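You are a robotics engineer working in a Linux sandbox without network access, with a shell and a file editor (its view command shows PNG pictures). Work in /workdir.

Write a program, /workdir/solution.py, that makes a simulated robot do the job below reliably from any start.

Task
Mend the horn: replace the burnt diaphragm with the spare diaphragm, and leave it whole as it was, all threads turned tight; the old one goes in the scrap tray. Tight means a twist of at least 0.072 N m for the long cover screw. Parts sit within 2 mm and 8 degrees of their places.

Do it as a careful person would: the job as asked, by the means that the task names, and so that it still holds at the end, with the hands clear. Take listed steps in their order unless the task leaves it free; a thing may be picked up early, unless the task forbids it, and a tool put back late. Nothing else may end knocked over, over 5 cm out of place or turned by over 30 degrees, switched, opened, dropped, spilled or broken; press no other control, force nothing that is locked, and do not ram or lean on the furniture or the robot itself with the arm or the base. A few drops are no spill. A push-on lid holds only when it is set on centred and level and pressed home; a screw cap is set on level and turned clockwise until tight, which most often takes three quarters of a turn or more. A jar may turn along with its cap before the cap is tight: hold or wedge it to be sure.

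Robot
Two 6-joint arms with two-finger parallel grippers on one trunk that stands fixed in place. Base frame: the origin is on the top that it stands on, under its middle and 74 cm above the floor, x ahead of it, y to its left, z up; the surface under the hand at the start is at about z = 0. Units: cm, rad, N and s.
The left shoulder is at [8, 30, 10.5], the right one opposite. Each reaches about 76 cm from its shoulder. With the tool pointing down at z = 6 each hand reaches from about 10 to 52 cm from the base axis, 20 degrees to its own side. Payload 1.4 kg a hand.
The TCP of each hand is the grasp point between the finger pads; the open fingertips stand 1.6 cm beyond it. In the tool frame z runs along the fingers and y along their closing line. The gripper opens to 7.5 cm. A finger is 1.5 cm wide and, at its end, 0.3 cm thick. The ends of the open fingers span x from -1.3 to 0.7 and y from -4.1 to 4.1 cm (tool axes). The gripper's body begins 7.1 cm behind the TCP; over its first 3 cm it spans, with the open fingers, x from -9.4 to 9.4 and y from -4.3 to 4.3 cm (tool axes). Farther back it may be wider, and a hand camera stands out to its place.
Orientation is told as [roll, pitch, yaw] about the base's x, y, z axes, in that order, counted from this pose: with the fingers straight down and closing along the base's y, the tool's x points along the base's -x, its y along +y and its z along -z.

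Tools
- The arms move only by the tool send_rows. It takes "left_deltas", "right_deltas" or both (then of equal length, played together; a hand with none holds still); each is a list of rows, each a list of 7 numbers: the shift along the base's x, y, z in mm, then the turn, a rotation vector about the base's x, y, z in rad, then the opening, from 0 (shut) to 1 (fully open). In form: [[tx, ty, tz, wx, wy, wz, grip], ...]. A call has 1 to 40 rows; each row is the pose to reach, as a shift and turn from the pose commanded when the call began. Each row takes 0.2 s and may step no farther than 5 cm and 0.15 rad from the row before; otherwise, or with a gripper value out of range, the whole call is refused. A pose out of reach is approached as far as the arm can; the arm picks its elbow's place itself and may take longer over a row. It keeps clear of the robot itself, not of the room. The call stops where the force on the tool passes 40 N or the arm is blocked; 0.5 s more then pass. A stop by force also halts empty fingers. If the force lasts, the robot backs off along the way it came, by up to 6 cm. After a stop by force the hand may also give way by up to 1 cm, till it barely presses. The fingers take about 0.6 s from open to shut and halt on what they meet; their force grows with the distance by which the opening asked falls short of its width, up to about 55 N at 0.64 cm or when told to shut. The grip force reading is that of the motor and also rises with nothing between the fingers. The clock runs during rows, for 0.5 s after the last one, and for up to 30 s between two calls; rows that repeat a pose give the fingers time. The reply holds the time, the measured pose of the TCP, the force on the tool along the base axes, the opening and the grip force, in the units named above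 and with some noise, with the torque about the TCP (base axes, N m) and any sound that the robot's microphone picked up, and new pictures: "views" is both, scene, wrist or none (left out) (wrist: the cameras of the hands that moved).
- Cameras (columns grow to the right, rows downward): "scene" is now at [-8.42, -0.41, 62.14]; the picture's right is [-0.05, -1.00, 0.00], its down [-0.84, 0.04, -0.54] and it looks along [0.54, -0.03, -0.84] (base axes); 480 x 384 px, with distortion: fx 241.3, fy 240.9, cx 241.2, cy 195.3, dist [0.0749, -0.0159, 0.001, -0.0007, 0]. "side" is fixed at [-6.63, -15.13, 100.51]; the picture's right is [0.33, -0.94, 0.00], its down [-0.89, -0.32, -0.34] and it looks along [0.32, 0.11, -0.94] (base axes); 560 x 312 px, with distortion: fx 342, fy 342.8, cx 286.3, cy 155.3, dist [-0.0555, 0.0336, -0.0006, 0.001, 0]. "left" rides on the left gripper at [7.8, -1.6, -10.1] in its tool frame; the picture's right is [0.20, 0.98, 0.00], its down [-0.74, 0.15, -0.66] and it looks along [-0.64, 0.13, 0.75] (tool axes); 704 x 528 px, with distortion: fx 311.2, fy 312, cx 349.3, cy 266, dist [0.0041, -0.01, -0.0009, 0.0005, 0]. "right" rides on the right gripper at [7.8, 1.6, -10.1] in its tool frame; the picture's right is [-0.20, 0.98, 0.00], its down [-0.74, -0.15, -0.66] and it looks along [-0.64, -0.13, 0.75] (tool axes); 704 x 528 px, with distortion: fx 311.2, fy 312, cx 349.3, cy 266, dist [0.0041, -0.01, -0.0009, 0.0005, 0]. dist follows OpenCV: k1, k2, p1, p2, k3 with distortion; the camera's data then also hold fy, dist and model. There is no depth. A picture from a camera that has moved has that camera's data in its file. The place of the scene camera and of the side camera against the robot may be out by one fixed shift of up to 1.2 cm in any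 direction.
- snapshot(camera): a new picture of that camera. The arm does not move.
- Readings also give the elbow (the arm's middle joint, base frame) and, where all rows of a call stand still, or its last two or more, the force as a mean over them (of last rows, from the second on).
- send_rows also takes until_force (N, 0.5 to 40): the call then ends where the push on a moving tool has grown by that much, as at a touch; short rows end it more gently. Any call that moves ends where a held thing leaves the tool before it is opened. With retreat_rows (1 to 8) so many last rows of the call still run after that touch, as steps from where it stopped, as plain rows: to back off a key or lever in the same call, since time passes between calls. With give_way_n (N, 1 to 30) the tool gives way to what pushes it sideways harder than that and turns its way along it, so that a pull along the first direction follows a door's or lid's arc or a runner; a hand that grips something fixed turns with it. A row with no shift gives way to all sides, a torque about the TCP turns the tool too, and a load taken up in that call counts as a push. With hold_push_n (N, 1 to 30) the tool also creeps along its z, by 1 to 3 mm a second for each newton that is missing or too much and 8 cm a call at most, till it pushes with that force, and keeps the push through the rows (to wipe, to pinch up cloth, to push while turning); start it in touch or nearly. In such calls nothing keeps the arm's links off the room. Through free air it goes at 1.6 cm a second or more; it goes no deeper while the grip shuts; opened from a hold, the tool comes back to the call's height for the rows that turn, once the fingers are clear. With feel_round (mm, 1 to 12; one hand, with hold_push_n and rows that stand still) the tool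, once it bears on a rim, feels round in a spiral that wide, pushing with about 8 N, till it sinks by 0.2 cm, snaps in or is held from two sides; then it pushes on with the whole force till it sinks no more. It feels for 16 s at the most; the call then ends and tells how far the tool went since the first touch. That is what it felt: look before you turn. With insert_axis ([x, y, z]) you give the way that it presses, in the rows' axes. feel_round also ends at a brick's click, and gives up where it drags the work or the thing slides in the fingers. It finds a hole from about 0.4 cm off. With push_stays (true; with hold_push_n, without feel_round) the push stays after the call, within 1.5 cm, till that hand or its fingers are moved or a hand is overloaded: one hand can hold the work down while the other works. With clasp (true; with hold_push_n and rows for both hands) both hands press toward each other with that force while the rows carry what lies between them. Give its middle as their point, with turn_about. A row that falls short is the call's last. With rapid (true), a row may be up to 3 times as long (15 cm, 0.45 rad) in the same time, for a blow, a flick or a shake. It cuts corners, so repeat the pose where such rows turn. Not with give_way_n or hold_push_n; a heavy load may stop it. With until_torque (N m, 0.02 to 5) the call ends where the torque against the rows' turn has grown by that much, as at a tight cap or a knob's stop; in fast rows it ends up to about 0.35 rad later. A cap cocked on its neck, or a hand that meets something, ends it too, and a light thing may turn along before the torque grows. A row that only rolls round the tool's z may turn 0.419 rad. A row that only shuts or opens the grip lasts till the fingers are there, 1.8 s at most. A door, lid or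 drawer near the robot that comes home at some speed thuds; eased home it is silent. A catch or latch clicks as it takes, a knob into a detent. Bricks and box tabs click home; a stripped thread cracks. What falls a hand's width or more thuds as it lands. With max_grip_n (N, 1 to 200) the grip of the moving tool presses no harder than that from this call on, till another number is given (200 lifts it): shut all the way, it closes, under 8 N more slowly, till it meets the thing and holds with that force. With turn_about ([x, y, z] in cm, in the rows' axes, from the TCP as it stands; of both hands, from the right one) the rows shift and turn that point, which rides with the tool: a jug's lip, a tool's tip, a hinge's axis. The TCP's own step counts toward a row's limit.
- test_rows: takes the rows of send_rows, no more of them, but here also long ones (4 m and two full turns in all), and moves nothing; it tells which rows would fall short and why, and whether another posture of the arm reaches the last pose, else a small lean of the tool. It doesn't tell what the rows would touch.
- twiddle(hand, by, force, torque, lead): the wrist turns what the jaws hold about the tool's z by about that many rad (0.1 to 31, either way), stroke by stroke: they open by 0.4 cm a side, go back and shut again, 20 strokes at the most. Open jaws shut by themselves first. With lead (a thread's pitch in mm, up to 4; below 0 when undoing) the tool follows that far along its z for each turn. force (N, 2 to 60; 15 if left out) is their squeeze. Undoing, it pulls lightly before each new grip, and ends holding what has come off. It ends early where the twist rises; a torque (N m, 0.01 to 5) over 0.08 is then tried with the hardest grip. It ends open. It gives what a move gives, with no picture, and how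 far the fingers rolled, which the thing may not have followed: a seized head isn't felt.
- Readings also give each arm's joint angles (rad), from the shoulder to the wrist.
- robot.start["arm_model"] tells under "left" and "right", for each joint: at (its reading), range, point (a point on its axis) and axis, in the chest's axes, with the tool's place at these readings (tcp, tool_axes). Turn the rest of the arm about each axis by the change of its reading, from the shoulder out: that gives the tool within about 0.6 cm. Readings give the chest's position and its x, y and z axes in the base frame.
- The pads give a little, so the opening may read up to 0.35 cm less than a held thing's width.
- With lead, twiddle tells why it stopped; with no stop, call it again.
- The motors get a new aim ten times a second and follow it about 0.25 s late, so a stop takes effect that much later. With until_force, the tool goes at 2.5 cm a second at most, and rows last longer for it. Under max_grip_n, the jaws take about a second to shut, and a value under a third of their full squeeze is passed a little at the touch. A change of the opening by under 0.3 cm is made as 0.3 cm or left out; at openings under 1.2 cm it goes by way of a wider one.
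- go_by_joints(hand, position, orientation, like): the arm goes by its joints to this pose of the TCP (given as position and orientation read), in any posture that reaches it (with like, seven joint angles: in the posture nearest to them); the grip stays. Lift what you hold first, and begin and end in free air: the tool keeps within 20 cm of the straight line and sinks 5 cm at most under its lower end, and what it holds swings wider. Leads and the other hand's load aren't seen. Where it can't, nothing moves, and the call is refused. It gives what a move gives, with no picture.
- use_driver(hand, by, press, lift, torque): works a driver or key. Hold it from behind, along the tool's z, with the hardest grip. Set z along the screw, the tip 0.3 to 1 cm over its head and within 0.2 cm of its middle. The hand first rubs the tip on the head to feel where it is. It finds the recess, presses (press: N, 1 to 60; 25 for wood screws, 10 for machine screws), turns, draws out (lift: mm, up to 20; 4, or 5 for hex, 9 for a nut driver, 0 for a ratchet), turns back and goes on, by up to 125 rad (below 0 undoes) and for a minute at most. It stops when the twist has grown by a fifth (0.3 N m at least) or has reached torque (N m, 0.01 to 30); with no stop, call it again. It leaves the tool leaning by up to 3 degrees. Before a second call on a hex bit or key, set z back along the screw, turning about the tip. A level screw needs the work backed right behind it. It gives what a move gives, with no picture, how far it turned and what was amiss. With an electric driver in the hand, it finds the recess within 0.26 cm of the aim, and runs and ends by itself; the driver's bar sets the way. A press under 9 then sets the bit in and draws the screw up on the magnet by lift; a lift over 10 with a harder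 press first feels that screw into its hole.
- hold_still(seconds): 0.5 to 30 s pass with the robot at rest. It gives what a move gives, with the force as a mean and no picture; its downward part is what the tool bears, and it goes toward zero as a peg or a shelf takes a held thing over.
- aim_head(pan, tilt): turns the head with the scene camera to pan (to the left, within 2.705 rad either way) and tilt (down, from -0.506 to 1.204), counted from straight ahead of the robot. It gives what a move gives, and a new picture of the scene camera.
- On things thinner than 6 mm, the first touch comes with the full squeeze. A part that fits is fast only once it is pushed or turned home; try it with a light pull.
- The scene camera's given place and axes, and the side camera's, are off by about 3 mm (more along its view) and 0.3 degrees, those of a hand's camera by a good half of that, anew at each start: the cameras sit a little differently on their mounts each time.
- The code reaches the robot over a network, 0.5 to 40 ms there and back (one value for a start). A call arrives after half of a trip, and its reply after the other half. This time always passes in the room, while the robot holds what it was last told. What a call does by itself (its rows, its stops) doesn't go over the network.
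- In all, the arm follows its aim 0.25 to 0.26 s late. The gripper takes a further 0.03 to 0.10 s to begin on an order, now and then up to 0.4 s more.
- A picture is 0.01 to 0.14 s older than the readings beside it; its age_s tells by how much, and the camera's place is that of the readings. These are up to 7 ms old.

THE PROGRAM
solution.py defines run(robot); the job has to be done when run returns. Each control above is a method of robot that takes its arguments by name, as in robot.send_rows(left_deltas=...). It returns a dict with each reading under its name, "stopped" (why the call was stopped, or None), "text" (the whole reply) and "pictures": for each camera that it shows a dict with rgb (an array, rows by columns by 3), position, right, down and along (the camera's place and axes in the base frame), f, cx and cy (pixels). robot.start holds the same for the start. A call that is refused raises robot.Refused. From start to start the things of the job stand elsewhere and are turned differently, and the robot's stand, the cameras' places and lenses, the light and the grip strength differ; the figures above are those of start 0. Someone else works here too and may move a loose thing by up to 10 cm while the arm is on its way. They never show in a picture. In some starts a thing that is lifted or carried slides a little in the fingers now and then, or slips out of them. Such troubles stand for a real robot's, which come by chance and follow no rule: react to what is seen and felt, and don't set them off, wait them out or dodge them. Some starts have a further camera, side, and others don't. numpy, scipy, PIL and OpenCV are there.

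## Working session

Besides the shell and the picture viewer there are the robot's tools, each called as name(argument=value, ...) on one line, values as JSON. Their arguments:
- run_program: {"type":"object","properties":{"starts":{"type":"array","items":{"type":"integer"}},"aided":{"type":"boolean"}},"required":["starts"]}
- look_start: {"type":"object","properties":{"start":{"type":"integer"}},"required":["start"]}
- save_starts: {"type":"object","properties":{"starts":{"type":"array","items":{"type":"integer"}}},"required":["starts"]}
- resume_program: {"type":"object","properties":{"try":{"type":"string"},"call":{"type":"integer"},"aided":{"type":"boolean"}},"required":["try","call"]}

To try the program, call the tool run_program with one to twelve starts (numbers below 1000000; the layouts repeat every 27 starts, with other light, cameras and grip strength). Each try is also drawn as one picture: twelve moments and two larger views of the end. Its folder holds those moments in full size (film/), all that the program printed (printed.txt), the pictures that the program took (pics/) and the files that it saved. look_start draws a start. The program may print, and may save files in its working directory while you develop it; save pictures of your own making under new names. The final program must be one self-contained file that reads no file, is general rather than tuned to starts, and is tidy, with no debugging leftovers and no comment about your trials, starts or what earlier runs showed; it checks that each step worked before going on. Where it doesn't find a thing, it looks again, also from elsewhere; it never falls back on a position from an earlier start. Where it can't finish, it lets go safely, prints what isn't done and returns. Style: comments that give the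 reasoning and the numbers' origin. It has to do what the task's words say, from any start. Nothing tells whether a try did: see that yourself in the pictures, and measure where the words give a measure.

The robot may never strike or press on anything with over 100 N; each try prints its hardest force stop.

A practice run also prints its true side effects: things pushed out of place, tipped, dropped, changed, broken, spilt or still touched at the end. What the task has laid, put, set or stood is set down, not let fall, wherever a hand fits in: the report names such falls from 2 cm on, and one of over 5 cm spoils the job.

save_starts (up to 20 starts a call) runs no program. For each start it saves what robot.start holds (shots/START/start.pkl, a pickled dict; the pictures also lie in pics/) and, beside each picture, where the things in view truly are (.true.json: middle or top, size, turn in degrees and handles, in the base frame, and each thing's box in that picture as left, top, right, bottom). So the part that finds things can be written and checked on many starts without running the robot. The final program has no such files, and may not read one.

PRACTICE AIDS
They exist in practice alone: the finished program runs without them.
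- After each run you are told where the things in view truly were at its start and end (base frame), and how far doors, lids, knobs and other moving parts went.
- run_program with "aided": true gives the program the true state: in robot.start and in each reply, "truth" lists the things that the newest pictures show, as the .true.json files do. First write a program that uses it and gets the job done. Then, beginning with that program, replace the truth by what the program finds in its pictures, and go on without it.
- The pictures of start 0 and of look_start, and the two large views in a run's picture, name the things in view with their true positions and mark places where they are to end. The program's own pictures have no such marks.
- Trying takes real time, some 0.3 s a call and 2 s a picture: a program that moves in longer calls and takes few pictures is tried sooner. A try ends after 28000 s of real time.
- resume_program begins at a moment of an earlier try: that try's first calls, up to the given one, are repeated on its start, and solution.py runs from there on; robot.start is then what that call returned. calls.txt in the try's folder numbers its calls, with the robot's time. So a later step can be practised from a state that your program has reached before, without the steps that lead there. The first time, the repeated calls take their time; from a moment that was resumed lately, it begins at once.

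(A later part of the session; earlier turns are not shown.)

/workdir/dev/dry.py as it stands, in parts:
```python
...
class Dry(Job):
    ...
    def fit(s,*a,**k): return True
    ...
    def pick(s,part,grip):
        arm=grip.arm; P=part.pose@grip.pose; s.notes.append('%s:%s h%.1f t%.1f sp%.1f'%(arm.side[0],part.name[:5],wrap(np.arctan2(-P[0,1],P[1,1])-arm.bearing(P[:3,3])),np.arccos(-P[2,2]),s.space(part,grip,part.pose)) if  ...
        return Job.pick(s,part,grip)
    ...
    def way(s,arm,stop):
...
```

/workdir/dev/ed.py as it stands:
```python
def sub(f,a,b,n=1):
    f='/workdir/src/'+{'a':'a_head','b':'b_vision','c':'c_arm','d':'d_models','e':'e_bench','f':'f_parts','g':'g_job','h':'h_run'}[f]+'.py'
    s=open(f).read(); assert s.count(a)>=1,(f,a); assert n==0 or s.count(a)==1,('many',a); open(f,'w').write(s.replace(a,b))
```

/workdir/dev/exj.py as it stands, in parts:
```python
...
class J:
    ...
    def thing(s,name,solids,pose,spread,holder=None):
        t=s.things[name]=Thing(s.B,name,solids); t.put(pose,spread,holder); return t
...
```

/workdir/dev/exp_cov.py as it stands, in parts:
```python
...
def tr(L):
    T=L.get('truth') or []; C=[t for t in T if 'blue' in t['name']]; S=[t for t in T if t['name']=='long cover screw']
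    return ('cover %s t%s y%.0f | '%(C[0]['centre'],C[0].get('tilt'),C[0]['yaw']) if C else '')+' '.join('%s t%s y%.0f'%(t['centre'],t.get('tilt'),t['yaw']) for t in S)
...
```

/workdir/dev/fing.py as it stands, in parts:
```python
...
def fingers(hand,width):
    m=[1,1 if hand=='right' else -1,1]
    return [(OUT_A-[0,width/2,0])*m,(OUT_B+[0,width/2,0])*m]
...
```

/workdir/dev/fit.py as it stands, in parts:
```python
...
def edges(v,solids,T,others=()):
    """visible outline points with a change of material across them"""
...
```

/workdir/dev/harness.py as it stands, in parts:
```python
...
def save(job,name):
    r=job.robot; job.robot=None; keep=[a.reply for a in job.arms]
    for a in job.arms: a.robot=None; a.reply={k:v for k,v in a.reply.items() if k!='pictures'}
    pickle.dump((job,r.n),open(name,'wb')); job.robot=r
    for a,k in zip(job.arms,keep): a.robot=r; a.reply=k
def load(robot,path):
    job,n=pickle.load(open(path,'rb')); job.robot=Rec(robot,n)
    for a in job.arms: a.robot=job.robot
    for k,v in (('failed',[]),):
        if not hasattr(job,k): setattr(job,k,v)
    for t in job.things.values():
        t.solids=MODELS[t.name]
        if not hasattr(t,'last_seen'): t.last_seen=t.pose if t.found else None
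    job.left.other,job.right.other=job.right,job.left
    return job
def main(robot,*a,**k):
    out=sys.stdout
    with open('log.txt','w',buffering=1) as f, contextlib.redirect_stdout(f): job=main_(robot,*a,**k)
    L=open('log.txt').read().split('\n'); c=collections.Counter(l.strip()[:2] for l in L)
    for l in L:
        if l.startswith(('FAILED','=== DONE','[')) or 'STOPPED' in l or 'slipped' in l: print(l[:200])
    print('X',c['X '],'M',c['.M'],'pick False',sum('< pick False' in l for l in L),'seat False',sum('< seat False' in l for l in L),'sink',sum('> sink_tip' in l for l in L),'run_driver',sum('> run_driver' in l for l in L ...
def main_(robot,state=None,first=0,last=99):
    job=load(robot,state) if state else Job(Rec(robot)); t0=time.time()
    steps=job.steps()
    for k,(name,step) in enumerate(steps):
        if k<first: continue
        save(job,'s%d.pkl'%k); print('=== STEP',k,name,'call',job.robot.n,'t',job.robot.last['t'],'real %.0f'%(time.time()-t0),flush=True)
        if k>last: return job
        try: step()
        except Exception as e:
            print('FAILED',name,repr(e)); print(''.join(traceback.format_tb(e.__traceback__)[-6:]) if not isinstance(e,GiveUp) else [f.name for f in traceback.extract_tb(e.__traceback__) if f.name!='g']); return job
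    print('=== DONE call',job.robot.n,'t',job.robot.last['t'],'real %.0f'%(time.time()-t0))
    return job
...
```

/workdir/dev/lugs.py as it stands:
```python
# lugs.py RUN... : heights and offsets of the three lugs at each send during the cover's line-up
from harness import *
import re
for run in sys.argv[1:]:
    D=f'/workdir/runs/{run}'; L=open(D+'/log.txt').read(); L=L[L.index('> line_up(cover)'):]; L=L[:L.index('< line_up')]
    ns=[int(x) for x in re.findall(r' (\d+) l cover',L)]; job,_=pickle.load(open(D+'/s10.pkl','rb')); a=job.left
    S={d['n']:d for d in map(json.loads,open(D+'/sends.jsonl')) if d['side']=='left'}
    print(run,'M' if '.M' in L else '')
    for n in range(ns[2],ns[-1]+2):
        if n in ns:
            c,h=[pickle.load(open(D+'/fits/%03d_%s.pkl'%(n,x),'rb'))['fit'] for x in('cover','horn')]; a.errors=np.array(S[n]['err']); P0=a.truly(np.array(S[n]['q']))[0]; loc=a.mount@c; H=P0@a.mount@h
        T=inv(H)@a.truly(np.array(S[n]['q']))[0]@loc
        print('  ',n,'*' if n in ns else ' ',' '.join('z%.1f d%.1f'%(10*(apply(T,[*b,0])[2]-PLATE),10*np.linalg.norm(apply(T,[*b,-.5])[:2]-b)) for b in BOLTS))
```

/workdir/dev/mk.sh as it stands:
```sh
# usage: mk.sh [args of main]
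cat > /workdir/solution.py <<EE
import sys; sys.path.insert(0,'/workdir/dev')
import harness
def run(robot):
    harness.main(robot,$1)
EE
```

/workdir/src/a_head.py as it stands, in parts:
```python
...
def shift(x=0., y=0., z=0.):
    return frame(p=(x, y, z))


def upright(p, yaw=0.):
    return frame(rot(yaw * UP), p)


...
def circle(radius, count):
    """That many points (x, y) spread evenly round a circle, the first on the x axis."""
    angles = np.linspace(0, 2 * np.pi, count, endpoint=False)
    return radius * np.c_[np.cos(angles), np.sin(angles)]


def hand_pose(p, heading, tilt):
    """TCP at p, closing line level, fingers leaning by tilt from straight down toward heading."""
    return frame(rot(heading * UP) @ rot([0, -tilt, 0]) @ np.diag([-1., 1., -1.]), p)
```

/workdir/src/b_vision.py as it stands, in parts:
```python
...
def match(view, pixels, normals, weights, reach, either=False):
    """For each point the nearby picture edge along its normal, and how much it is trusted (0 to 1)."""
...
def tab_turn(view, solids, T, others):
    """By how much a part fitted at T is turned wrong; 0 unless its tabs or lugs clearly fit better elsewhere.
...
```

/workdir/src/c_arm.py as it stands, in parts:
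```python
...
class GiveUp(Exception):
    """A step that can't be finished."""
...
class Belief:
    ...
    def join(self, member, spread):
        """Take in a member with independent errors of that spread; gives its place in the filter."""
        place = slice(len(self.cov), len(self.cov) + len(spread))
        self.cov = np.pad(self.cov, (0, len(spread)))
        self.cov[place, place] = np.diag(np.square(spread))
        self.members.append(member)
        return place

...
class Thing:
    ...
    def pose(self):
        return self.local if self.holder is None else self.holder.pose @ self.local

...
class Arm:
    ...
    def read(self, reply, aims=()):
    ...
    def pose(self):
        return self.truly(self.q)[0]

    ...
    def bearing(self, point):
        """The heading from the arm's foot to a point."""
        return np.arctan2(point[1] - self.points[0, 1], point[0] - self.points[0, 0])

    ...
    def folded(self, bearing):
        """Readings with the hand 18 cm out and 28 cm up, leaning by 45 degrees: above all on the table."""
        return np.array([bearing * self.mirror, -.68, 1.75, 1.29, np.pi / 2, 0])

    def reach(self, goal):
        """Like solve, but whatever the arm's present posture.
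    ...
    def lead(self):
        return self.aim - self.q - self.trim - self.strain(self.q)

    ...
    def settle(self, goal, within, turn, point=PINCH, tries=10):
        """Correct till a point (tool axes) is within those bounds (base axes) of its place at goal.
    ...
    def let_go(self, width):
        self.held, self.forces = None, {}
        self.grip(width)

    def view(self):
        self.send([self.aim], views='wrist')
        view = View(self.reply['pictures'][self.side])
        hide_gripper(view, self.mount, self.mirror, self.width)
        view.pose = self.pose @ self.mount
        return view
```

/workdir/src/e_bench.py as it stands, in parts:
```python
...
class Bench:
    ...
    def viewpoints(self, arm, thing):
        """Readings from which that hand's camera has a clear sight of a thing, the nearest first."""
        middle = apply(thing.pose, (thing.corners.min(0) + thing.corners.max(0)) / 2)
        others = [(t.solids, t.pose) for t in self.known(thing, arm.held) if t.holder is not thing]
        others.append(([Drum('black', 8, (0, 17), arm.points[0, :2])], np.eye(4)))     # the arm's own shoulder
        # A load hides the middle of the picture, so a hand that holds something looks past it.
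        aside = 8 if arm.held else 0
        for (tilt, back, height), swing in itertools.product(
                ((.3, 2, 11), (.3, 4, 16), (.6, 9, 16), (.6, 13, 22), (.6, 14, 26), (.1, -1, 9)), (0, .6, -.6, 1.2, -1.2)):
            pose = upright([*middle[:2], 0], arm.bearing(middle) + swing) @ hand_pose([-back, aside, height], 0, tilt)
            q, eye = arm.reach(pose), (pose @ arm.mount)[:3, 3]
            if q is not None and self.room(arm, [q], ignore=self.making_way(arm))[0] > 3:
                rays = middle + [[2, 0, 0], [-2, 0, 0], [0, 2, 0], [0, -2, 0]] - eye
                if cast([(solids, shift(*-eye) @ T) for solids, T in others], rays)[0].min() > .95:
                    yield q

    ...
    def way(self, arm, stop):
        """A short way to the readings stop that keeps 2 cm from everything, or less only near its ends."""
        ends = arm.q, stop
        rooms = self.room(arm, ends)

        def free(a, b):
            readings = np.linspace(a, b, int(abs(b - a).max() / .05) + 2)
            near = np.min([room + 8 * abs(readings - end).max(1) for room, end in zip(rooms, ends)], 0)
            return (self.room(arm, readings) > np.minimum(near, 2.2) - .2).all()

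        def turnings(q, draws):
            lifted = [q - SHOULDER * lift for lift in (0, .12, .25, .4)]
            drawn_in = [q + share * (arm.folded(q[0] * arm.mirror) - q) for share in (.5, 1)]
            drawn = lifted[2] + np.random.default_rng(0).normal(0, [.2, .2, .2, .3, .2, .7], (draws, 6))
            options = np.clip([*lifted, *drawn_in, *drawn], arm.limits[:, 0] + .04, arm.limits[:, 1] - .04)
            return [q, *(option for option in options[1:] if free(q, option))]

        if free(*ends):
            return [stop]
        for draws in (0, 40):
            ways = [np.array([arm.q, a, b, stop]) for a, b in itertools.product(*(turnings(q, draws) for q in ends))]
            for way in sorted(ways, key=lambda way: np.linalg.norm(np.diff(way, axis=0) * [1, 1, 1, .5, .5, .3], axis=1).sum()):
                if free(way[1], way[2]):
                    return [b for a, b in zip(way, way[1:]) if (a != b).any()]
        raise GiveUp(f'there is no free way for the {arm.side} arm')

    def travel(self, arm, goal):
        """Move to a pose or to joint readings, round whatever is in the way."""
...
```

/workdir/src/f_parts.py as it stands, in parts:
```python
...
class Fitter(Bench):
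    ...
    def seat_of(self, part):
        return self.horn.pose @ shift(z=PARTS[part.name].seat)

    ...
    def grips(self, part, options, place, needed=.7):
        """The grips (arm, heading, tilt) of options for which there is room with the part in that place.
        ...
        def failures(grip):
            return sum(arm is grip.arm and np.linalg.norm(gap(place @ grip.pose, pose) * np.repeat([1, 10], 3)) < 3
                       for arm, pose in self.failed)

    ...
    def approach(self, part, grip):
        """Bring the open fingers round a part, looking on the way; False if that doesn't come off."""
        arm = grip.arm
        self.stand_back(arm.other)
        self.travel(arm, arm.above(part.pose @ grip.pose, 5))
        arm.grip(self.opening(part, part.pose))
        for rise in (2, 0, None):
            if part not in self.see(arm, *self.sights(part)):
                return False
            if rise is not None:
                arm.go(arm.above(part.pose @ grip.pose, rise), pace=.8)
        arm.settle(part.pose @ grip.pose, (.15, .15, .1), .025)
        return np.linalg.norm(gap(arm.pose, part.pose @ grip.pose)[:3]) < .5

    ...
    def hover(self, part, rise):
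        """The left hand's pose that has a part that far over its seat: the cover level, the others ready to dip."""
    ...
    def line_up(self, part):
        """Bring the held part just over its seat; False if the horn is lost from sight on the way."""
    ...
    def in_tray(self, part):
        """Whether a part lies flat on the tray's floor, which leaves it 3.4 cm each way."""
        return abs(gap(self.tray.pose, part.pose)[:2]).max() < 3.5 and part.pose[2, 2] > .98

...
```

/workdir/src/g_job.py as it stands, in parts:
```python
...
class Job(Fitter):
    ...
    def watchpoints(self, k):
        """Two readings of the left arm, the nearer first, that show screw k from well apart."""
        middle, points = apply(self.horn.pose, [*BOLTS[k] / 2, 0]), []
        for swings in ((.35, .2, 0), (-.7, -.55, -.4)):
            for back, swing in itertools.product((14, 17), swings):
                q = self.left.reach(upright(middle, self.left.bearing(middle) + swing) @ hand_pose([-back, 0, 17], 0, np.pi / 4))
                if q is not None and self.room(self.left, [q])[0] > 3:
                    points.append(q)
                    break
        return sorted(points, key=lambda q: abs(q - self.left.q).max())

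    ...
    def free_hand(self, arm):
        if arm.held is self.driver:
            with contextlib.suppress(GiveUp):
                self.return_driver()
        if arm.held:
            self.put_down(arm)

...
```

```bash
cd /workdir/dev; cat > /tmp/e2.py <<'E'
from ed import sub
sub('f','''        """Whether a part lies flat on the tray's floor, which leaves it 3.4 cm each way."""
        return abs(gap(self.tray.pose, part.pose)[:2]).max() < 3.5 and part.pose[2, 2] > .98
''','''        return abs(gap(self.tray.pose, part.pose)[:2]).max() < 4.5
''')
sub('f','''        if not grips or not self.pick(part, grips[0]):
            return False
        for _ in range(3):''','''        if not grips:
            # It may have slipped into the tray and lie too near a wall for the fingers.
            return self.in_tray(part)
        if not self.pick(part, grips[0]):
            return False
        for _ in range(3):''')
E
PYTHONPATH=. python /tmp/e2.py; python - <<'E'
s=open('/workdir/dev/harness.py').read()
s=s.replace("for k,v in (('failed',[]),):","for k,v in (('failed',[]),('blocked',[]),('left_end',job.horn.pose[1,3]+61.5)):")
s=s.replace("        if k>last: return job\n","        if k==1: print('[end] %.1f'%(job.left_end-job.horn.pose[1,3]-62))\n        if k>last: return job\n")
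open('/workdir/dev/harness.py','w').write(s)
E
cat > exp_c3.py <<'E'
from harness import *
from exp_cov import tr
def first(robot,state):
    _lu=Job.line_up
    def lu(job,part):
        save(job,'held.pkl'); print('[held]',job.robot.n); return _lu(job,part)
    Job.line_up=lu; job=main(robot,state,9,9); print(tr(job.robot.last))
def again(robot,state,off,h=None):
    _h=Job.hover
    Job.hover=lambda j,p,r: shift(*off)@_h(j,p,r)
    if h: PARTS['cover']=PARTS['cover']._replace(hover=h)
    with open('log.txt','w') as f, contextlib.redirect_stdout(f):
        job=load(robot,state); a=job.left; ok=job.line_up(job.cover); t0=tr(job.robot.last); g=gap(job.seat_of(job.cover),job.cover.pose)
        a.let_go(5.4); a.dip(3); a.view()
    print(ok,(g*[10,10,10,57,57,57]).round(1)); print(t0); print(tr(job.robot.last))
E
cat > ../solution.py <<'E'
import sys; sys.path.insert(0,'/workdir/dev')
import exp_c3
def run(robot): exp_c3.first(robot,'/workdir/runs/057_start21/s9.pkl')
E
python dry.py 4 8
```

```text
Traceback (most recent call last):
  File "/workdir/dev/dry.py", line 58, in <module>
    try: step()
         ~~~~^^
  File "/workdir/src/g_job.py", line 327, in <lambda>
    ('lay the spare diaphragm ready', lambda: self.persist(self.spare, self.make_ready)),
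                                              ~~~~~~~~~~~~^^^^^^^^^^^^^^^^^^^^^^^^^^^^^
  File "/workdir/src/f_parts.py", line 274, in persist
    if attempt(part):
       ~~~~~~~^^^^^^
  File "/workdir/src/f_parts.py", line 321, in make_ready
    self.park_part(part)
    ~~~~~~~~~~~~~~^^^^^^
  File "/workdir/src/f_parts.py", line 313, in park_part
    while not self.set_down(grip.arm, place):
              ~~~~~~~~~~~~~^^^^^^^^^^^^^^^^^
  File "/workdir/dev/dry.py", line 33, in set_down
    def set_down(s,arm,place): s.notes.append('>(%.0f,%.0f)'%tuple(place[:2,3])); Job.set_down(s,arm,place)
                                                                                  ~~~~~~~~~~~~^^^^^^^^^^^^^
  File "/workdir/src/f_parts.py", line 192, in set_down
    self.travel(arm, arm.above(place @ inv(part.local), 4.5))
                                           ^^^^^^^^^^
AttributeError: 'NoneType' object has no attribute 'local'
```

resume_program(try="057_start21", call=285, aided=true)

```text
start 21: the program crashed; ended at 548 s after 33 calls; force stops 0; side effects: hn drivers power is still touched; picture: runs/058_start21/film.png
truly, at the start (base frame, cm): spare diaphragm middle [19.5, -12.7, 0.8], turned -147.0 degrees; blue driver cover middle [38.2, -10.0, 9.8], turned -90.0 degrees; long cover screw middle [41.9, -10.0, 9.0], turned -90.0 degrees; long cover screw middle [35.8, -13.6, 9.0], turned -90.0 degrees; scrap top [38.8, 18.0, 0.4], turned -90.0 degrees; way bar (green end pushed in: it drives in; red: o middle [41.7, -33.0, 10.8], slid to -0.5 (shut -0.5, open 0.5); electric cross screwdriver middle [41.6, -33.4, 15.9], turned -20.0 degrees; electric cross screwdriver shaft middle [41.5, -33.5, 5.5], turned to 0.1 degrees (shut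 0.0, open 360.0); speaker horn middle [37.8, -10.0, 4.2], turned -90.0 degrees; scrap tray middle [38.8, 18.0, 1.5], turned -90.0 degrees; tool block middle [45.4, -34.9, 3.5], turned -20.0 degrees; pink packing pad middle [28.3, -28.0, 0.4], turned -90.0 degrees; cross screwdriver middle [49.3, -36.3, 10.1], turned -20.0 degrees; spirit bottle middle [23.3, -38.0, 4.1], turned -91.0 degrees; screw block middle [26.8, 6.0, 1.3], turned -90.0 degrees; leaflet middle [68.2, -10.0, 13.3], turned -90.0 degrees
truly, at the end (base frame, cm): spare diaphragm middle [37.8, -10.0, 8.6], turned -90.0 degrees; blue driver cover middle [38.2, -10.0, 9.8], turned -91.0 degrees; long cover screw middle [41.9, -10.0, 9.4], turned 166.0 degrees; long cover screw middle [35.7, -6.5, 9.4], turned -154.0 degrees; long cover screw middle [35.7, -13.6, 9.4], turned 17.0 degrees; burnt diaphragm middle [38.9, 18.1, 1.2], turned -55.0 degrees; scrap top [38.9, 18.0, 0.4], turned -90.0 degrees; electric cross screwdriver middle [24.4, -33.1, 29.6], turned -10.0 degrees; way bar (green end pushed in: it drives in; red: o middle [24.6, -32.6, 24.5], slid to -0.5 (shut -0.5, open 0.5); electric cross screwdriver shaft middle [24.6, -33.0, 19.2], turned to 13760.2 degrees (shut 0.0, open 360.0); speaker horn middle [37.8, -10.0, 4.2], turned -90.0 degrees; screw block middle [26.8, 6.0, 1.3], turned -90.0 degrees; pink packing pad middle [28.3, -28.0, 0.4], turned -90.0 degrees; spirit bottle middle [23.3, -38.0, 4.1], turned -91.0 degrees; tool block middle [45.4, -35.0, 3.5], turned -20.0 degrees; cross screwdriver middle [49.3, -36.3, 10.1], turned -20.0 degrees
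truly, parts that move: way bar (green end pushed in: it drives in; red: o slides from -5 (shut) to 5 (open) mm: -5 at the start, -5 to -5 on the way, -5 at the end; electric cross screwdriver shaft turns from 0 (shut) to 360 (open) degrees: 0.1 at the start, 0.1 to 13760.2 on the way, 13760.2 at the end
[held] 302
X 0 M 0 pick False 0 seat False 0 sink 0 run_driver 0 hunt 0
Traceback (most recent call last):
  File "solution.py", line 3, in run
    def run(robot): exp_c3.first(robot,'/workdir/runs/057_start21/s9.pkl')
                    ~~~~~~~~~~~~^^^^^^^^^^^^^^^^^^^^^^^^^^^^^^^^^^^^^^^^^^
  File "/workdir/dev/exp_c3.py", line 7, in first
    Job.line_up=lu; job=main(robot,state,9,9); print(tr(job.robot.last))
                                                        ^^^^^^^^^
AttributeError: 'NoneType' object has no attribute 'robot'
```

```bash
cd /workdir/dev; sed -i 's/); Job.set_down(s,arm,place)/); return Job.set_down(s,arm,place)/' dry.py; cat > c3.sh <<'E'
cat > /workdir/solution.py <<EE
import sys; sys.path.insert(0,'/workdir/dev')
import exp_c3
def run(robot): exp_c3.again(robot,'/workdir/runs/058_start21/held.pkl',$1)
EE
E
bash c3.sh "(.2,0,0)"; python lugs.py 058_start21 | tr '\n' '|'; sed -n '300,304p' ../runs/058_start21/calls.txt
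```

```text
058_start21 |   308 * z12.9 d1.6 z13.7 d1.6 z13.1 d1.6|   309   z9.1 d0.4 z9.7 d0.5 z9.0 d0.4|   310   z9.6 d0.4 z10.1 d0.2 z9.3 d0.4|   311   z9.4 d1.6 z10.0 d1.4 z9.6 d1.5|   312   z9.6 d0.7 z10.2 d0.8 z9.5 d0.7|   313 * z9.4 d1.0 z10.0 d1.0 z9.4 d1.0|   314   z8.7 d1.0 z9.3 d1.0 z8.7 d1.0|300 518.1 s send_rows
301 519.1 s send_rows
302 519.8 s send_rows
303 526.8 s send_rows
304 527.5 s send_rows
```

resume_program(try="058_start21", call=302, aided=true)

```text
start 21: the program ran to its end; ended at 548 s after 17 calls; force stops 0; side effects: hn drivers power is still touched; picture: runs/059_start21/film.png
truly, at the start (base frame, cm): spare diaphragm middle [19.5, -12.7, 0.8], turned -147.0 degrees; blue driver cover middle [38.2, -10.0, 9.8], turned -90.0 degrees; long cover screw middle [41.9, -10.0, 9.0], turned -90.0 degrees; long cover screw middle [35.8, -13.6, 9.0], turned -90.0 degrees; scrap top [38.8, 18.0, 0.4], turned -90.0 degrees; way bar (green end pushed in: it drives in; red: o middle [41.7, -33.0, 10.8], slid to -0.5 (shut -0.5, open 0.5); electric cross screwdriver middle [41.6, -33.4, 15.9], turned -20.0 degrees; electric cross screwdriver shaft middle [41.5, -33.5, 5.5], turned to 0.1 degrees (shut 0.0, open 360.0); speaker horn middle [37.8, -10.0, 4.2], turned -90.0 degrees; scrap tray middle [38.8, 18.0, 1.5], turned -90.0 degrees; tool block middle [45.4, -34.9, 3.5], turned -20.0 degrees; pink packing pad middle [28.3, -28.0, 0.4], turned -90.0 degrees; cross screwdriver middle [49.3, -36.3, 10.1], turned -20.0 degrees; spirit bottle middle [23.3, -38.0, 4.1], turned -91.0 degrees; screw block middle [26.8, 6.0, 1.3], turned -90.0 degrees; leaflet middle [68.2, -10.0, 13.3], turned -90.0 degrees
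truly, at the end (base frame, cm): spare diaphragm middle [37.8, -10.0, 8.6], turned -90.0 degrees; blue driver cover middle [38.2, -10.0, 9.8], turned -90.0 degrees; long cover screw middle [41.9, -10.0, 9.4], turned 162.0 degrees; long cover screw middle [35.7, -6.5, 9.4], turned -135.0 degrees; long cover screw middle [35.8, -13.6, 9.4], turned 11.0 degrees; burnt diaphragm middle [38.9, 18.1, 1.2], turned -55.0 degrees; scrap top [38.9, 18.0, 0.4], turned -90.0 degrees; electric cross screwdriver middle [24.4, -33.1, 29.6], turned -10.0 degrees; way bar (green end pushed in: it drives in; red: o middle [24.6, -32.6, 24.5], slid to -0.5 (shut -0.5, open 0.5); electric cross screwdriver shaft middle [24.6, -33.0, 19.2], turned to 13760.2 degrees (shut 0.0, open 360.0); speaker horn middle [37.8, -10.0, 4.2], turned -90.0 degrees; screw block middle [26.8, 6.0, 1.3], turned -90.0 degrees; pink packing pad middle [28.3, -28.0, 0.4], turned -90.0 degrees; spirit bottle middle [23.3, -38.0, 4.1], turned -91.0 degrees; tool block middle [45.4, -35.0, 3.5], turned -20.0 degrees; cross screwdriver middle [49.3, -36.3, 10.1], turned -20.0 degrees
truly, parts that move: way bar (green end pushed in: it drives in; red: o slides from -5 (shut) to 5 (open) mm: -5 at the start, -5 to -5 on the way, -5 at the end; electric cross screwdriver shaft turns from 0 (shut) to 360 (open) degrees: 0.1 at the start, 0.1 to 13760.2 on the way, 13760.2 at the end
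True [ 1.6 -0.7 11.5  0.  -0.2 -0.2]
cover [38.4, -10.1, 11.0] t0 y-90 | [35.9, -6.6, 10.2] t0 y-152 [35.8, -13.6, 10.2] t0 y9
cover [38.2, -10.0, 9.8] t0 y-90 | [41.9, -10.0, 9.4] t0 y162 [35.7, -6.5, 9.4] t0 y-135 [35.8, -13.6, 9.4] t0 y11
```

```bash
cd /workdir/dev; bash c3.sh "(-.22,.22,0)"
```

```text
(no output)
```

resume_program(try="058_start21", call=302, aided=true)

```text
start 21: the program ran to its end; ended at 544 s after 13 calls; force stops 0; side effects: hn drivers power is still touched; picture: runs/060_start21/film.png
truly, at the start (base frame, cm): spare diaphragm middle [19.5, -12.7, 0.8], turned -147.0 degrees; blue driver cover middle [38.2, -10.0, 9.8], turned -90.0 degrees; long cover screw middle [41.9, -10.0, 9.0], turned -90.0 degrees; long cover screw middle [35.8, -13.6, 9.0], turned -90.0 degrees; scrap top [38.8, 18.0, 0.4], turned -90.0 degrees; way bar (green end pushed in: it drives in; red: o middle [41.7, -33.0, 10.8], slid to -0.5 (shut -0.5, open 0.5); electric cross screwdriver middle [41.6, -33.4, 15.9], turned -20.0 degrees; electric cross screwdriver shaft middle [41.5, -33.5, 5.5], turned to 0.1 degrees (shut 0.0, open 360.0); speaker horn middle [37.8, -10.0, 4.2], turned -90.0 degrees; scrap tray middle [38.8, 18.0, 1.5], turned -90.0 degrees; tool block middle [45.4, -34.9, 3.5], turned -20.0 degrees; pink packing pad middle [28.3, -28.0, 0.4], turned -90.0 degrees; cross screwdriver middle [49.3, -36.3, 10.1], turned -20.0 degrees; spirit bottle middle [23.3, -38.0, 4.1], turned -91.0 degrees; screw block middle [26.8, 6.0, 1.3], turned -90.0 degrees; leaflet middle [68.2, -10.0, 13.3], turned -90.0 degrees
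truly, at the end (base frame, cm): spare diaphragm middle [37.8, -10.0, 8.6], turned -91.0 degrees; clamping ring middle [37.7, -10.0, 9.5], turned -88.0 degrees; blue driver cover middle [38.2, -10.0, 9.8], turned -89.0 degrees; long cover screw middle [41.9, -10.0, 9.4], turned -175.0 degrees; long cover screw middle [35.8, -6.5, 9.4], turned 153.0 degrees; long cover screw middle [35.8, -13.6, 9.4], turned 13.0 degrees; burnt diaphragm middle [38.9, 18.1, 1.2], turned -55.0 degrees; scrap top [38.9, 18.0, 0.4], turned -90.0 degrees; electric cross screwdriver middle [24.4, -33.0, 29.6], turned -10.0 degrees; way bar (green end pushed in: it drives in; red: o middle [24.6, -32.6, 24.5], slid to -0.5 (shut -0.5, open 0.5); electric cross screwdriver shaft middle [24.6, -33.0, 19.2], turned to 13760.2 degrees (shut 0.0, open 360.0); speaker horn middle [37.8, -10.0, 4.2], turned -90.0 degrees; screw block middle [26.8, 6.0, 1.3], turned -90.0 degrees; pink packing pad middle [28.3, -28.0, 0.4], turned -90.0 degrees; spirit bottle middle [23.3, -38.0, 4.1], turned -91.0 degrees; cross screwdriver middle [49.3, -36.3, 10.1], turned -20.0 degrees
truly, parts that move: way bar (green end pushed in: it drives in; red: o slides from -5 (shut) to 5 (open) mm: -5 at the start, -5 to -5 on the way, -5 at the end; electric cross screwdriver shaft turns from 0 (shut) to 360 (open) degrees: 0.1 at the start, 0.1 to 13760.2 on the way, 13760.2 at the end
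True [-2.5  2.2 10.1  0.5  0.2  0. ]
cover [38.0, -9.8, 10.8] t0 y-90 | [35.5, -6.3, 10.1] t0 y-152 [35.4, -13.3, 10.0] t0 y10
cover [38.2, -10.0, 9.8] t0 y-89 | [41.9, -10.0, 9.4] t0 y-175 [35.8, -6.5, 9.4] t0 y153 [35.8, -13.6, 9.4] t0 y13
```

```bash
cd /workdir/dev; cat > /tmp/e2.py <<'E'
from ed import sub
sub('f','''        for _ in range(4):
            arm.settle(self.hover(part, low), (.06, .06, .12), .012, part.local[:3, 3])''','''        # The cover's screws find their holes from 3 mm off; the other parts stay where they are put.
        near = .1 if part is self.cover else .06
        for _ in range(4):
            arm.settle(self.hover(part, low), (near, near, 2 * near), .012, part.local[:3, 3])''')
sub('f','''            if miss < .09:
                break
        return miss < .15''','''            if miss < 1.5 * near:
                break
        return miss < 2.5 * near''')
E
PYTHONPATH=. python /tmp/e2.py; cat > exp_giveup.py <<'E'
from harness import *
def run(robot,state,nodriver):
    with open('log.txt','w',buffering=1) as f, contextlib.redirect_stdout(f):
        job=load(robot,state)
        def no(): raise GiveUp('x')
        if nodriver: job.return_driver=no
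        for arm in job.arms:
            try:
                job.free_hand(arm); job.travel(arm, arm.folded(0))
            except GiveUp as e: print('FAILED',e)
    print(''.join(l[:150] for l in open('log.txt') if 'FAILED' in l or '##' in l or 'dip' in l))
E
cat > ../solution.py <<'E'
import sys; sys.path.insert(0,'/workdir/dev')
import exp_giveup
def run(robot): exp_giveup.run(robot,'/workdir/runs/058_start21/held.pkl',True)
E
```

```text
(no output)
```

resume_program(try="058_start21", call=302, aided=true)

```text
start 21: the program ran to its end; ended at 565 s after 17 calls; force stops 0; side effects: none; picture: runs/061_start21/film.png
truly, at the start (base frame, cm): spare diaphragm middle [19.5, -12.7, 0.8], turned -147.0 degrees; blue driver cover middle [38.2, -10.0, 9.8], turned -90.0 degrees; long cover screw middle [41.9, -10.0, 9.0], turned -90.0 degrees; long cover screw middle [35.8, -13.6, 9.0], turned -90.0 degrees; scrap top [38.8, 18.0, 0.4], turned -90.0 degrees; way bar (green end pushed in: it drives in; red: o middle [41.7, -33.0, 10.8], slid to -0.5 (shut -0.5, open 0.5); electric cross screwdriver middle [41.6, -33.4, 15.9], turned -20.0 degrees; electric cross screwdriver shaft middle [41.5, -33.5, 5.5], turned to 0.1 degrees (shut 0.0, open 360.0); speaker horn middle [37.8, -10.0, 4.2], turned -90.0 degrees; scrap tray middle [38.8, 18.0, 1.5], turned -90.0 degrees; tool block middle [45.4, -34.9, 3.5], turned -20.0 degrees; pink packing pad middle [28.3, -28.0, 0.4], turned -90.0 degrees; cross screwdriver middle [49.3, -36.3, 10.1], turned -20.0 degrees; spirit bottle middle [23.3, -38.0, 4.1], turned -91.0 degrees; screw block middle [26.8, 6.0, 1.3], turned -90.0 degrees; leaflet middle [68.2, -10.0, 13.3], turned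 -90.0 degrees
truly, at the end (base frame, cm): spare diaphragm middle [37.8, -10.0, 8.6], turned -90.0 degrees; clamping ring middle [37.8, -10.1, 9.5], turned -88.0 degrees; blue driver cover middle [25.8, -9.0, 2.0], turned -104.0 degrees; long cover screw middle [24.3, -5.0, 1.7], turned -103.0 degrees; long cover screw middle [22.6, -11.9, 1.7], turned -20.0 degrees; burnt diaphragm middle [38.9, 18.1, 1.2], turned -55.0 degrees; scrap top [38.9, 18.0, 0.4], turned -90.0 degrees; spirit bottle middle [23.3, -38.0, 4.1], turned -91.0 degrees; pink packing pad middle [28.3, -28.0, 0.4], turned -90.0 degrees; cross screwdriver middle [49.3, -36.3, 10.1], turned -20.0 degrees; tool block middle [45.4, -35.0, 3.5], turned -20.0 degrees; scrap tray middle [38.9, 18.0, 1.5], turned -90.0 degrees; speaker horn middle [37.8, -10.0, 4.2], turned -90.0 degrees; screw block middle [26.8, 6.0, 1.3], turned -90.0 degrees; electric cross screwdriver middle [11.9, -3.8, 2.1], turned 28.0 degrees; way bar (green end pushed in: it drives in; red: o middle [7.3, -6.0, 2.1], slid to -0.5 (shut -0.5, open 0.5)
truly, parts that move: way bar (green end pushed in: it drives in; red: o slides from -5 (shut) to 5 (open) mm: -5 at the start, -5 to -5 on the way, -5 at the end; electric cross screwdriver shaft turns from 0 (shut) to 360 (open) degrees: 0.1 at the start, 0.1 to 13760.2 on the way, 13760.2 at the end
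= left.dip(-3.30) 0.16 at [24.23 -6.92  4.49] w 3.90 F [-0.7, 2.6, 2.9] calls 3
= left.dip(5) 0.18 at [24.39 -7.4   9.43] w 7.50 F [0.0, -0.8, -1.5] calls 3
= right.dip(-3.30) 0.57 at [11.3  -4.05  2.31] w 4.17 F [0.3, -1.2, 1.9] calls 2
= right.dip(5) 0.02 at [11.93 -3.3   7.9 ] w 7.47 F [1.1, 0.7, -0.4] calls 3
```

```bash
cd /workdir; awk 'length>120{print FILENAME":"FNR": "$0}' src/*.py; cat dev/build.py; python -m pyflakes --version; python -m pycodestyle --version
```

```text
src/b_vision.py:181:         return np.array([[*self.at + out, z] for out in circle(self.radius, 8 if self.radius > 1 else 3) for z in self.z])
src/b_vision.py:231:         self.weights = weights[keep] * (np.clip((expected + 25) / (light + 25), .8, 1.7) / (contrast[keep] + 1e-9))[:, None]
src/b_vision.py:341:             found = [(edges.points, edges.normals, *match(view, edges.pixels, edges.normals, edges.weights, reach, edges.shiny))]
src/c_arm.py:387:             lead, way = self.lead() - drag, np.sign(self.q - before) * (abs(self.q - before) > 1.5 * self.COUNT) * chosen
src/e_bench.py:61:         turn = tab_turn(view, thing.solids, fit.pose, others) if thing in (self.cover, *self.diaphragms) and not again else 0
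src/e_bench.py:70:         upsets = [(2 * Arm.BACKLASH, np.zeros(6))] * bool(unsure) + [(2 * Arm.BACKLASH, NUDGE if thing.holder is None else SLIP)]
src/e_bench.py:73:                 wider = Fit(view, thing.solids, guess, doubt + jump ** 2 * joints @ joints.T + np.diag(move ** 2), others)
src/e_bench.py:170:                 ((.3, 2, 11), (.3, 4, 16), (.6, 9, 16), (.6, 13, 22), (.6, 14, 26), (.1, -1, 9)), (0, .6, -.6, 1.2, -1.2)):
src/e_bench.py:235:             for way in sorted(ways, key=lambda way: np.linalg.norm(np.diff(way, axis=0) * [1, 1, 1, .5, .5, .3], axis=1).sum()):
src/f_parts.py:60:         return [grip for space, grip in sorted(rated, key=lambda pair: 5 * failures(pair[1]) - pair[0]) if space > needed]
src/g_job.py:81:                 q = self.left.reach(upright(middle, self.left.bearing(middle) + swing) @ hand_pose([-back, 0, 17], 0, np.pi / 4))
import glob,sys
def text(parts='abcdefgh'):
    return ''.join(open(f).read() for f in sorted(glob.glob('/workdir/src/[%s]_*.py'%parts)))
if __name__=='__main__':
    open('/workdir/solution.py','w').write(text())
python3.13: No module named pyflakes
python3.13: No module named pycodestyle
```

```bash
cd /workdir/dev; cat > /tmp/e2.py <<'E'
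from ed import sub
sub('b','''        return np.array([[*self.at + out, z] for out in circle(self.radius, 8 if self.radius > 1 else 3) for z in self.z])''',
'''        rim = self.at + circle(self.radius, 8 if self.radius > 1 else 3)
        return np.array([[x, y, z] for x, y in rim for z in self.z])''')
sub('b','''        self.weights = weights[keep] * (np.clip((expected + 25) / (light + 25), .8, 1.7) / (contrast[keep] + 1e-9))[:, None]''',
'''        gain = np.clip((expected + 25) / (light + 25), .8, 1.7)
        self.weights = weights[keep] * (gain / (contrast[keep] + 1e-9))[:, None]''')
sub('b','''            found = [(edges.points, edges.normals, *match(view, edges.pixels, edges.normals, edges.weights, reach, edges.shiny))]''',
'''            matches = match(view, edges.pixels, edges.normals, edges.weights, reach, edges.shiny)
            found = [(edges.points, edges.normals, *matches)]''')
sub('c','''            lead, way = self.lead() - drag, np.sign(self.q - before) * (abs(self.q - before) > 1.5 * self.COUNT) * chosen
''','''            lead, moved = self.lead() - drag, self.q - before
            way = np.sign(moved) * (abs(moved) > 1.5 * self.COUNT) * chosen
''')
sub('e','''        turn = tab_turn(view, thing.solids, fit.pose, others) if thing in (self.cover, *self.diaphragms) and not again else 0
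''','''        keyed = thing in (self.cover, *self.diaphragms)
        turn = tab_turn(view, thing.solids, fit.pose, others) if keyed and not again else 0
''')
sub('e','''        upsets = [(2 * Arm.BACKLASH, np.zeros(6))] * bool(unsure) + [(2 * Arm.BACKLASH, NUDGE if thing.holder is None else SLIP)]
        for jump, move in upsets:
            if fit.share < .85:
                wider = Fit(view, thing.solids, guess, doubt + jump ** 2 * joints @ joints.T + np.diag(move ** 2), others)
''','''        jump = 2 * Arm.BACKLASH
        doubt = doubt + jump ** 2 * joints @ joints.T
        for move in [np.zeros(6)] * bool(unsure) + [NUDGE if thing.holder is None else SLIP]:
            if fit.share < .85:
                wider = Fit(view, thing.solids, guess, doubt + np.diag(move ** 2), others)
''')
sub('e','''        for (tilt, back, height), swing in itertools.product(
                ((.3, 2, 11), (.3, 4, 16), (.6, 9, 16), (.6, 13, 22), (.6, 14, 26), (.1, -1, 9)), (0, .6, -.6, 1.2, -1.2)):
''','''        stances = (.3, 2, 11), (.3, 4, 16), (.6, 9, 16), (.6, 13, 22), (.6, 14, 26), (.1, -1, 9)
        for (tilt, back, height), swing in itertools.product(stances, (0, .6, -.6, 1.2, -1.2)):
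''')
sub('e','''        if free(*ends):
            return [stop]
''','''        def length(way):
            return np.linalg.norm(np.diff(way, axis=0) * [1, 1, 1, .5, .5, .3], axis=1).sum()

        if free(*ends):
            return [stop]
''')
sub('e','''sorted(ways, key=lambda way: np.linalg.norm(np.diff(way, axis=0) * [1, 1, 1, .5, .5, .3], axis=1).sum()):''','''sorted(ways, key=length):''')
sub('f','''        return [grip for space, grip in sorted(rated, key=lambda pair: 5 * failures(pair[1]) - pair[0]) if space > needed]''',
'''        rated.sort(key=lambda pair: 5 * failures(pair[1]) - pair[0])
        return [grip for space, grip in rated if space > needed]''')
sub('g','''                q = self.left.reach(upright(middle, self.left.bearing(middle) + swing) @ hand_pose([-back, 0, 17], 0, np.pi / 4))
''','''                facing = upright(middle, self.left.bearing(middle) + swing)
                q = self.left.reach(facing @ hand_pose([-back, 0, 17], 0, np.pi / 4))
''')
sub('g','''        return sorted(points, key=lambda q''','''        if not points:
            raise GiveUp('the left hand has no room to watch the driver')
        return sorted(points, key=lambda q''')
sub('f','''        for rise in (2, 0, None):''','''        for rise in (2, .2, None):''')
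E
PYTHONPATH=. python /tmp/e2.py; python dry.py 4 8; cd ..; awk 'length>120{print FILENAME":"FNR": "$0}' src/*.py; rm -rf src_bak5; cp -r src src_bak5; bash dev/mk.sh ""
```

```text
4 8s rows 2102 [0 views r spare diaphragm] l:spare h-0.8 t0.6 sp1.0 >(31,38) >(32,27) >(17,-10) >(29,13) l:spare h-0.4 t0.6 sp2.0 l:ring h0.2 t0.6 sp2.0 l:cover h0.0 t0.6 sp4.3
8 7s rows 2131 l:spare h-1.5 t0.3 sp1.4 >(17,-10) >(31,35) >(36,46) >(34,18) l:spare h-0.0 t0.6 sp2.3 l:ring h-0.2 t0.6 sp2.0 l:cover h-0.0 t0.6 sp4.3
```

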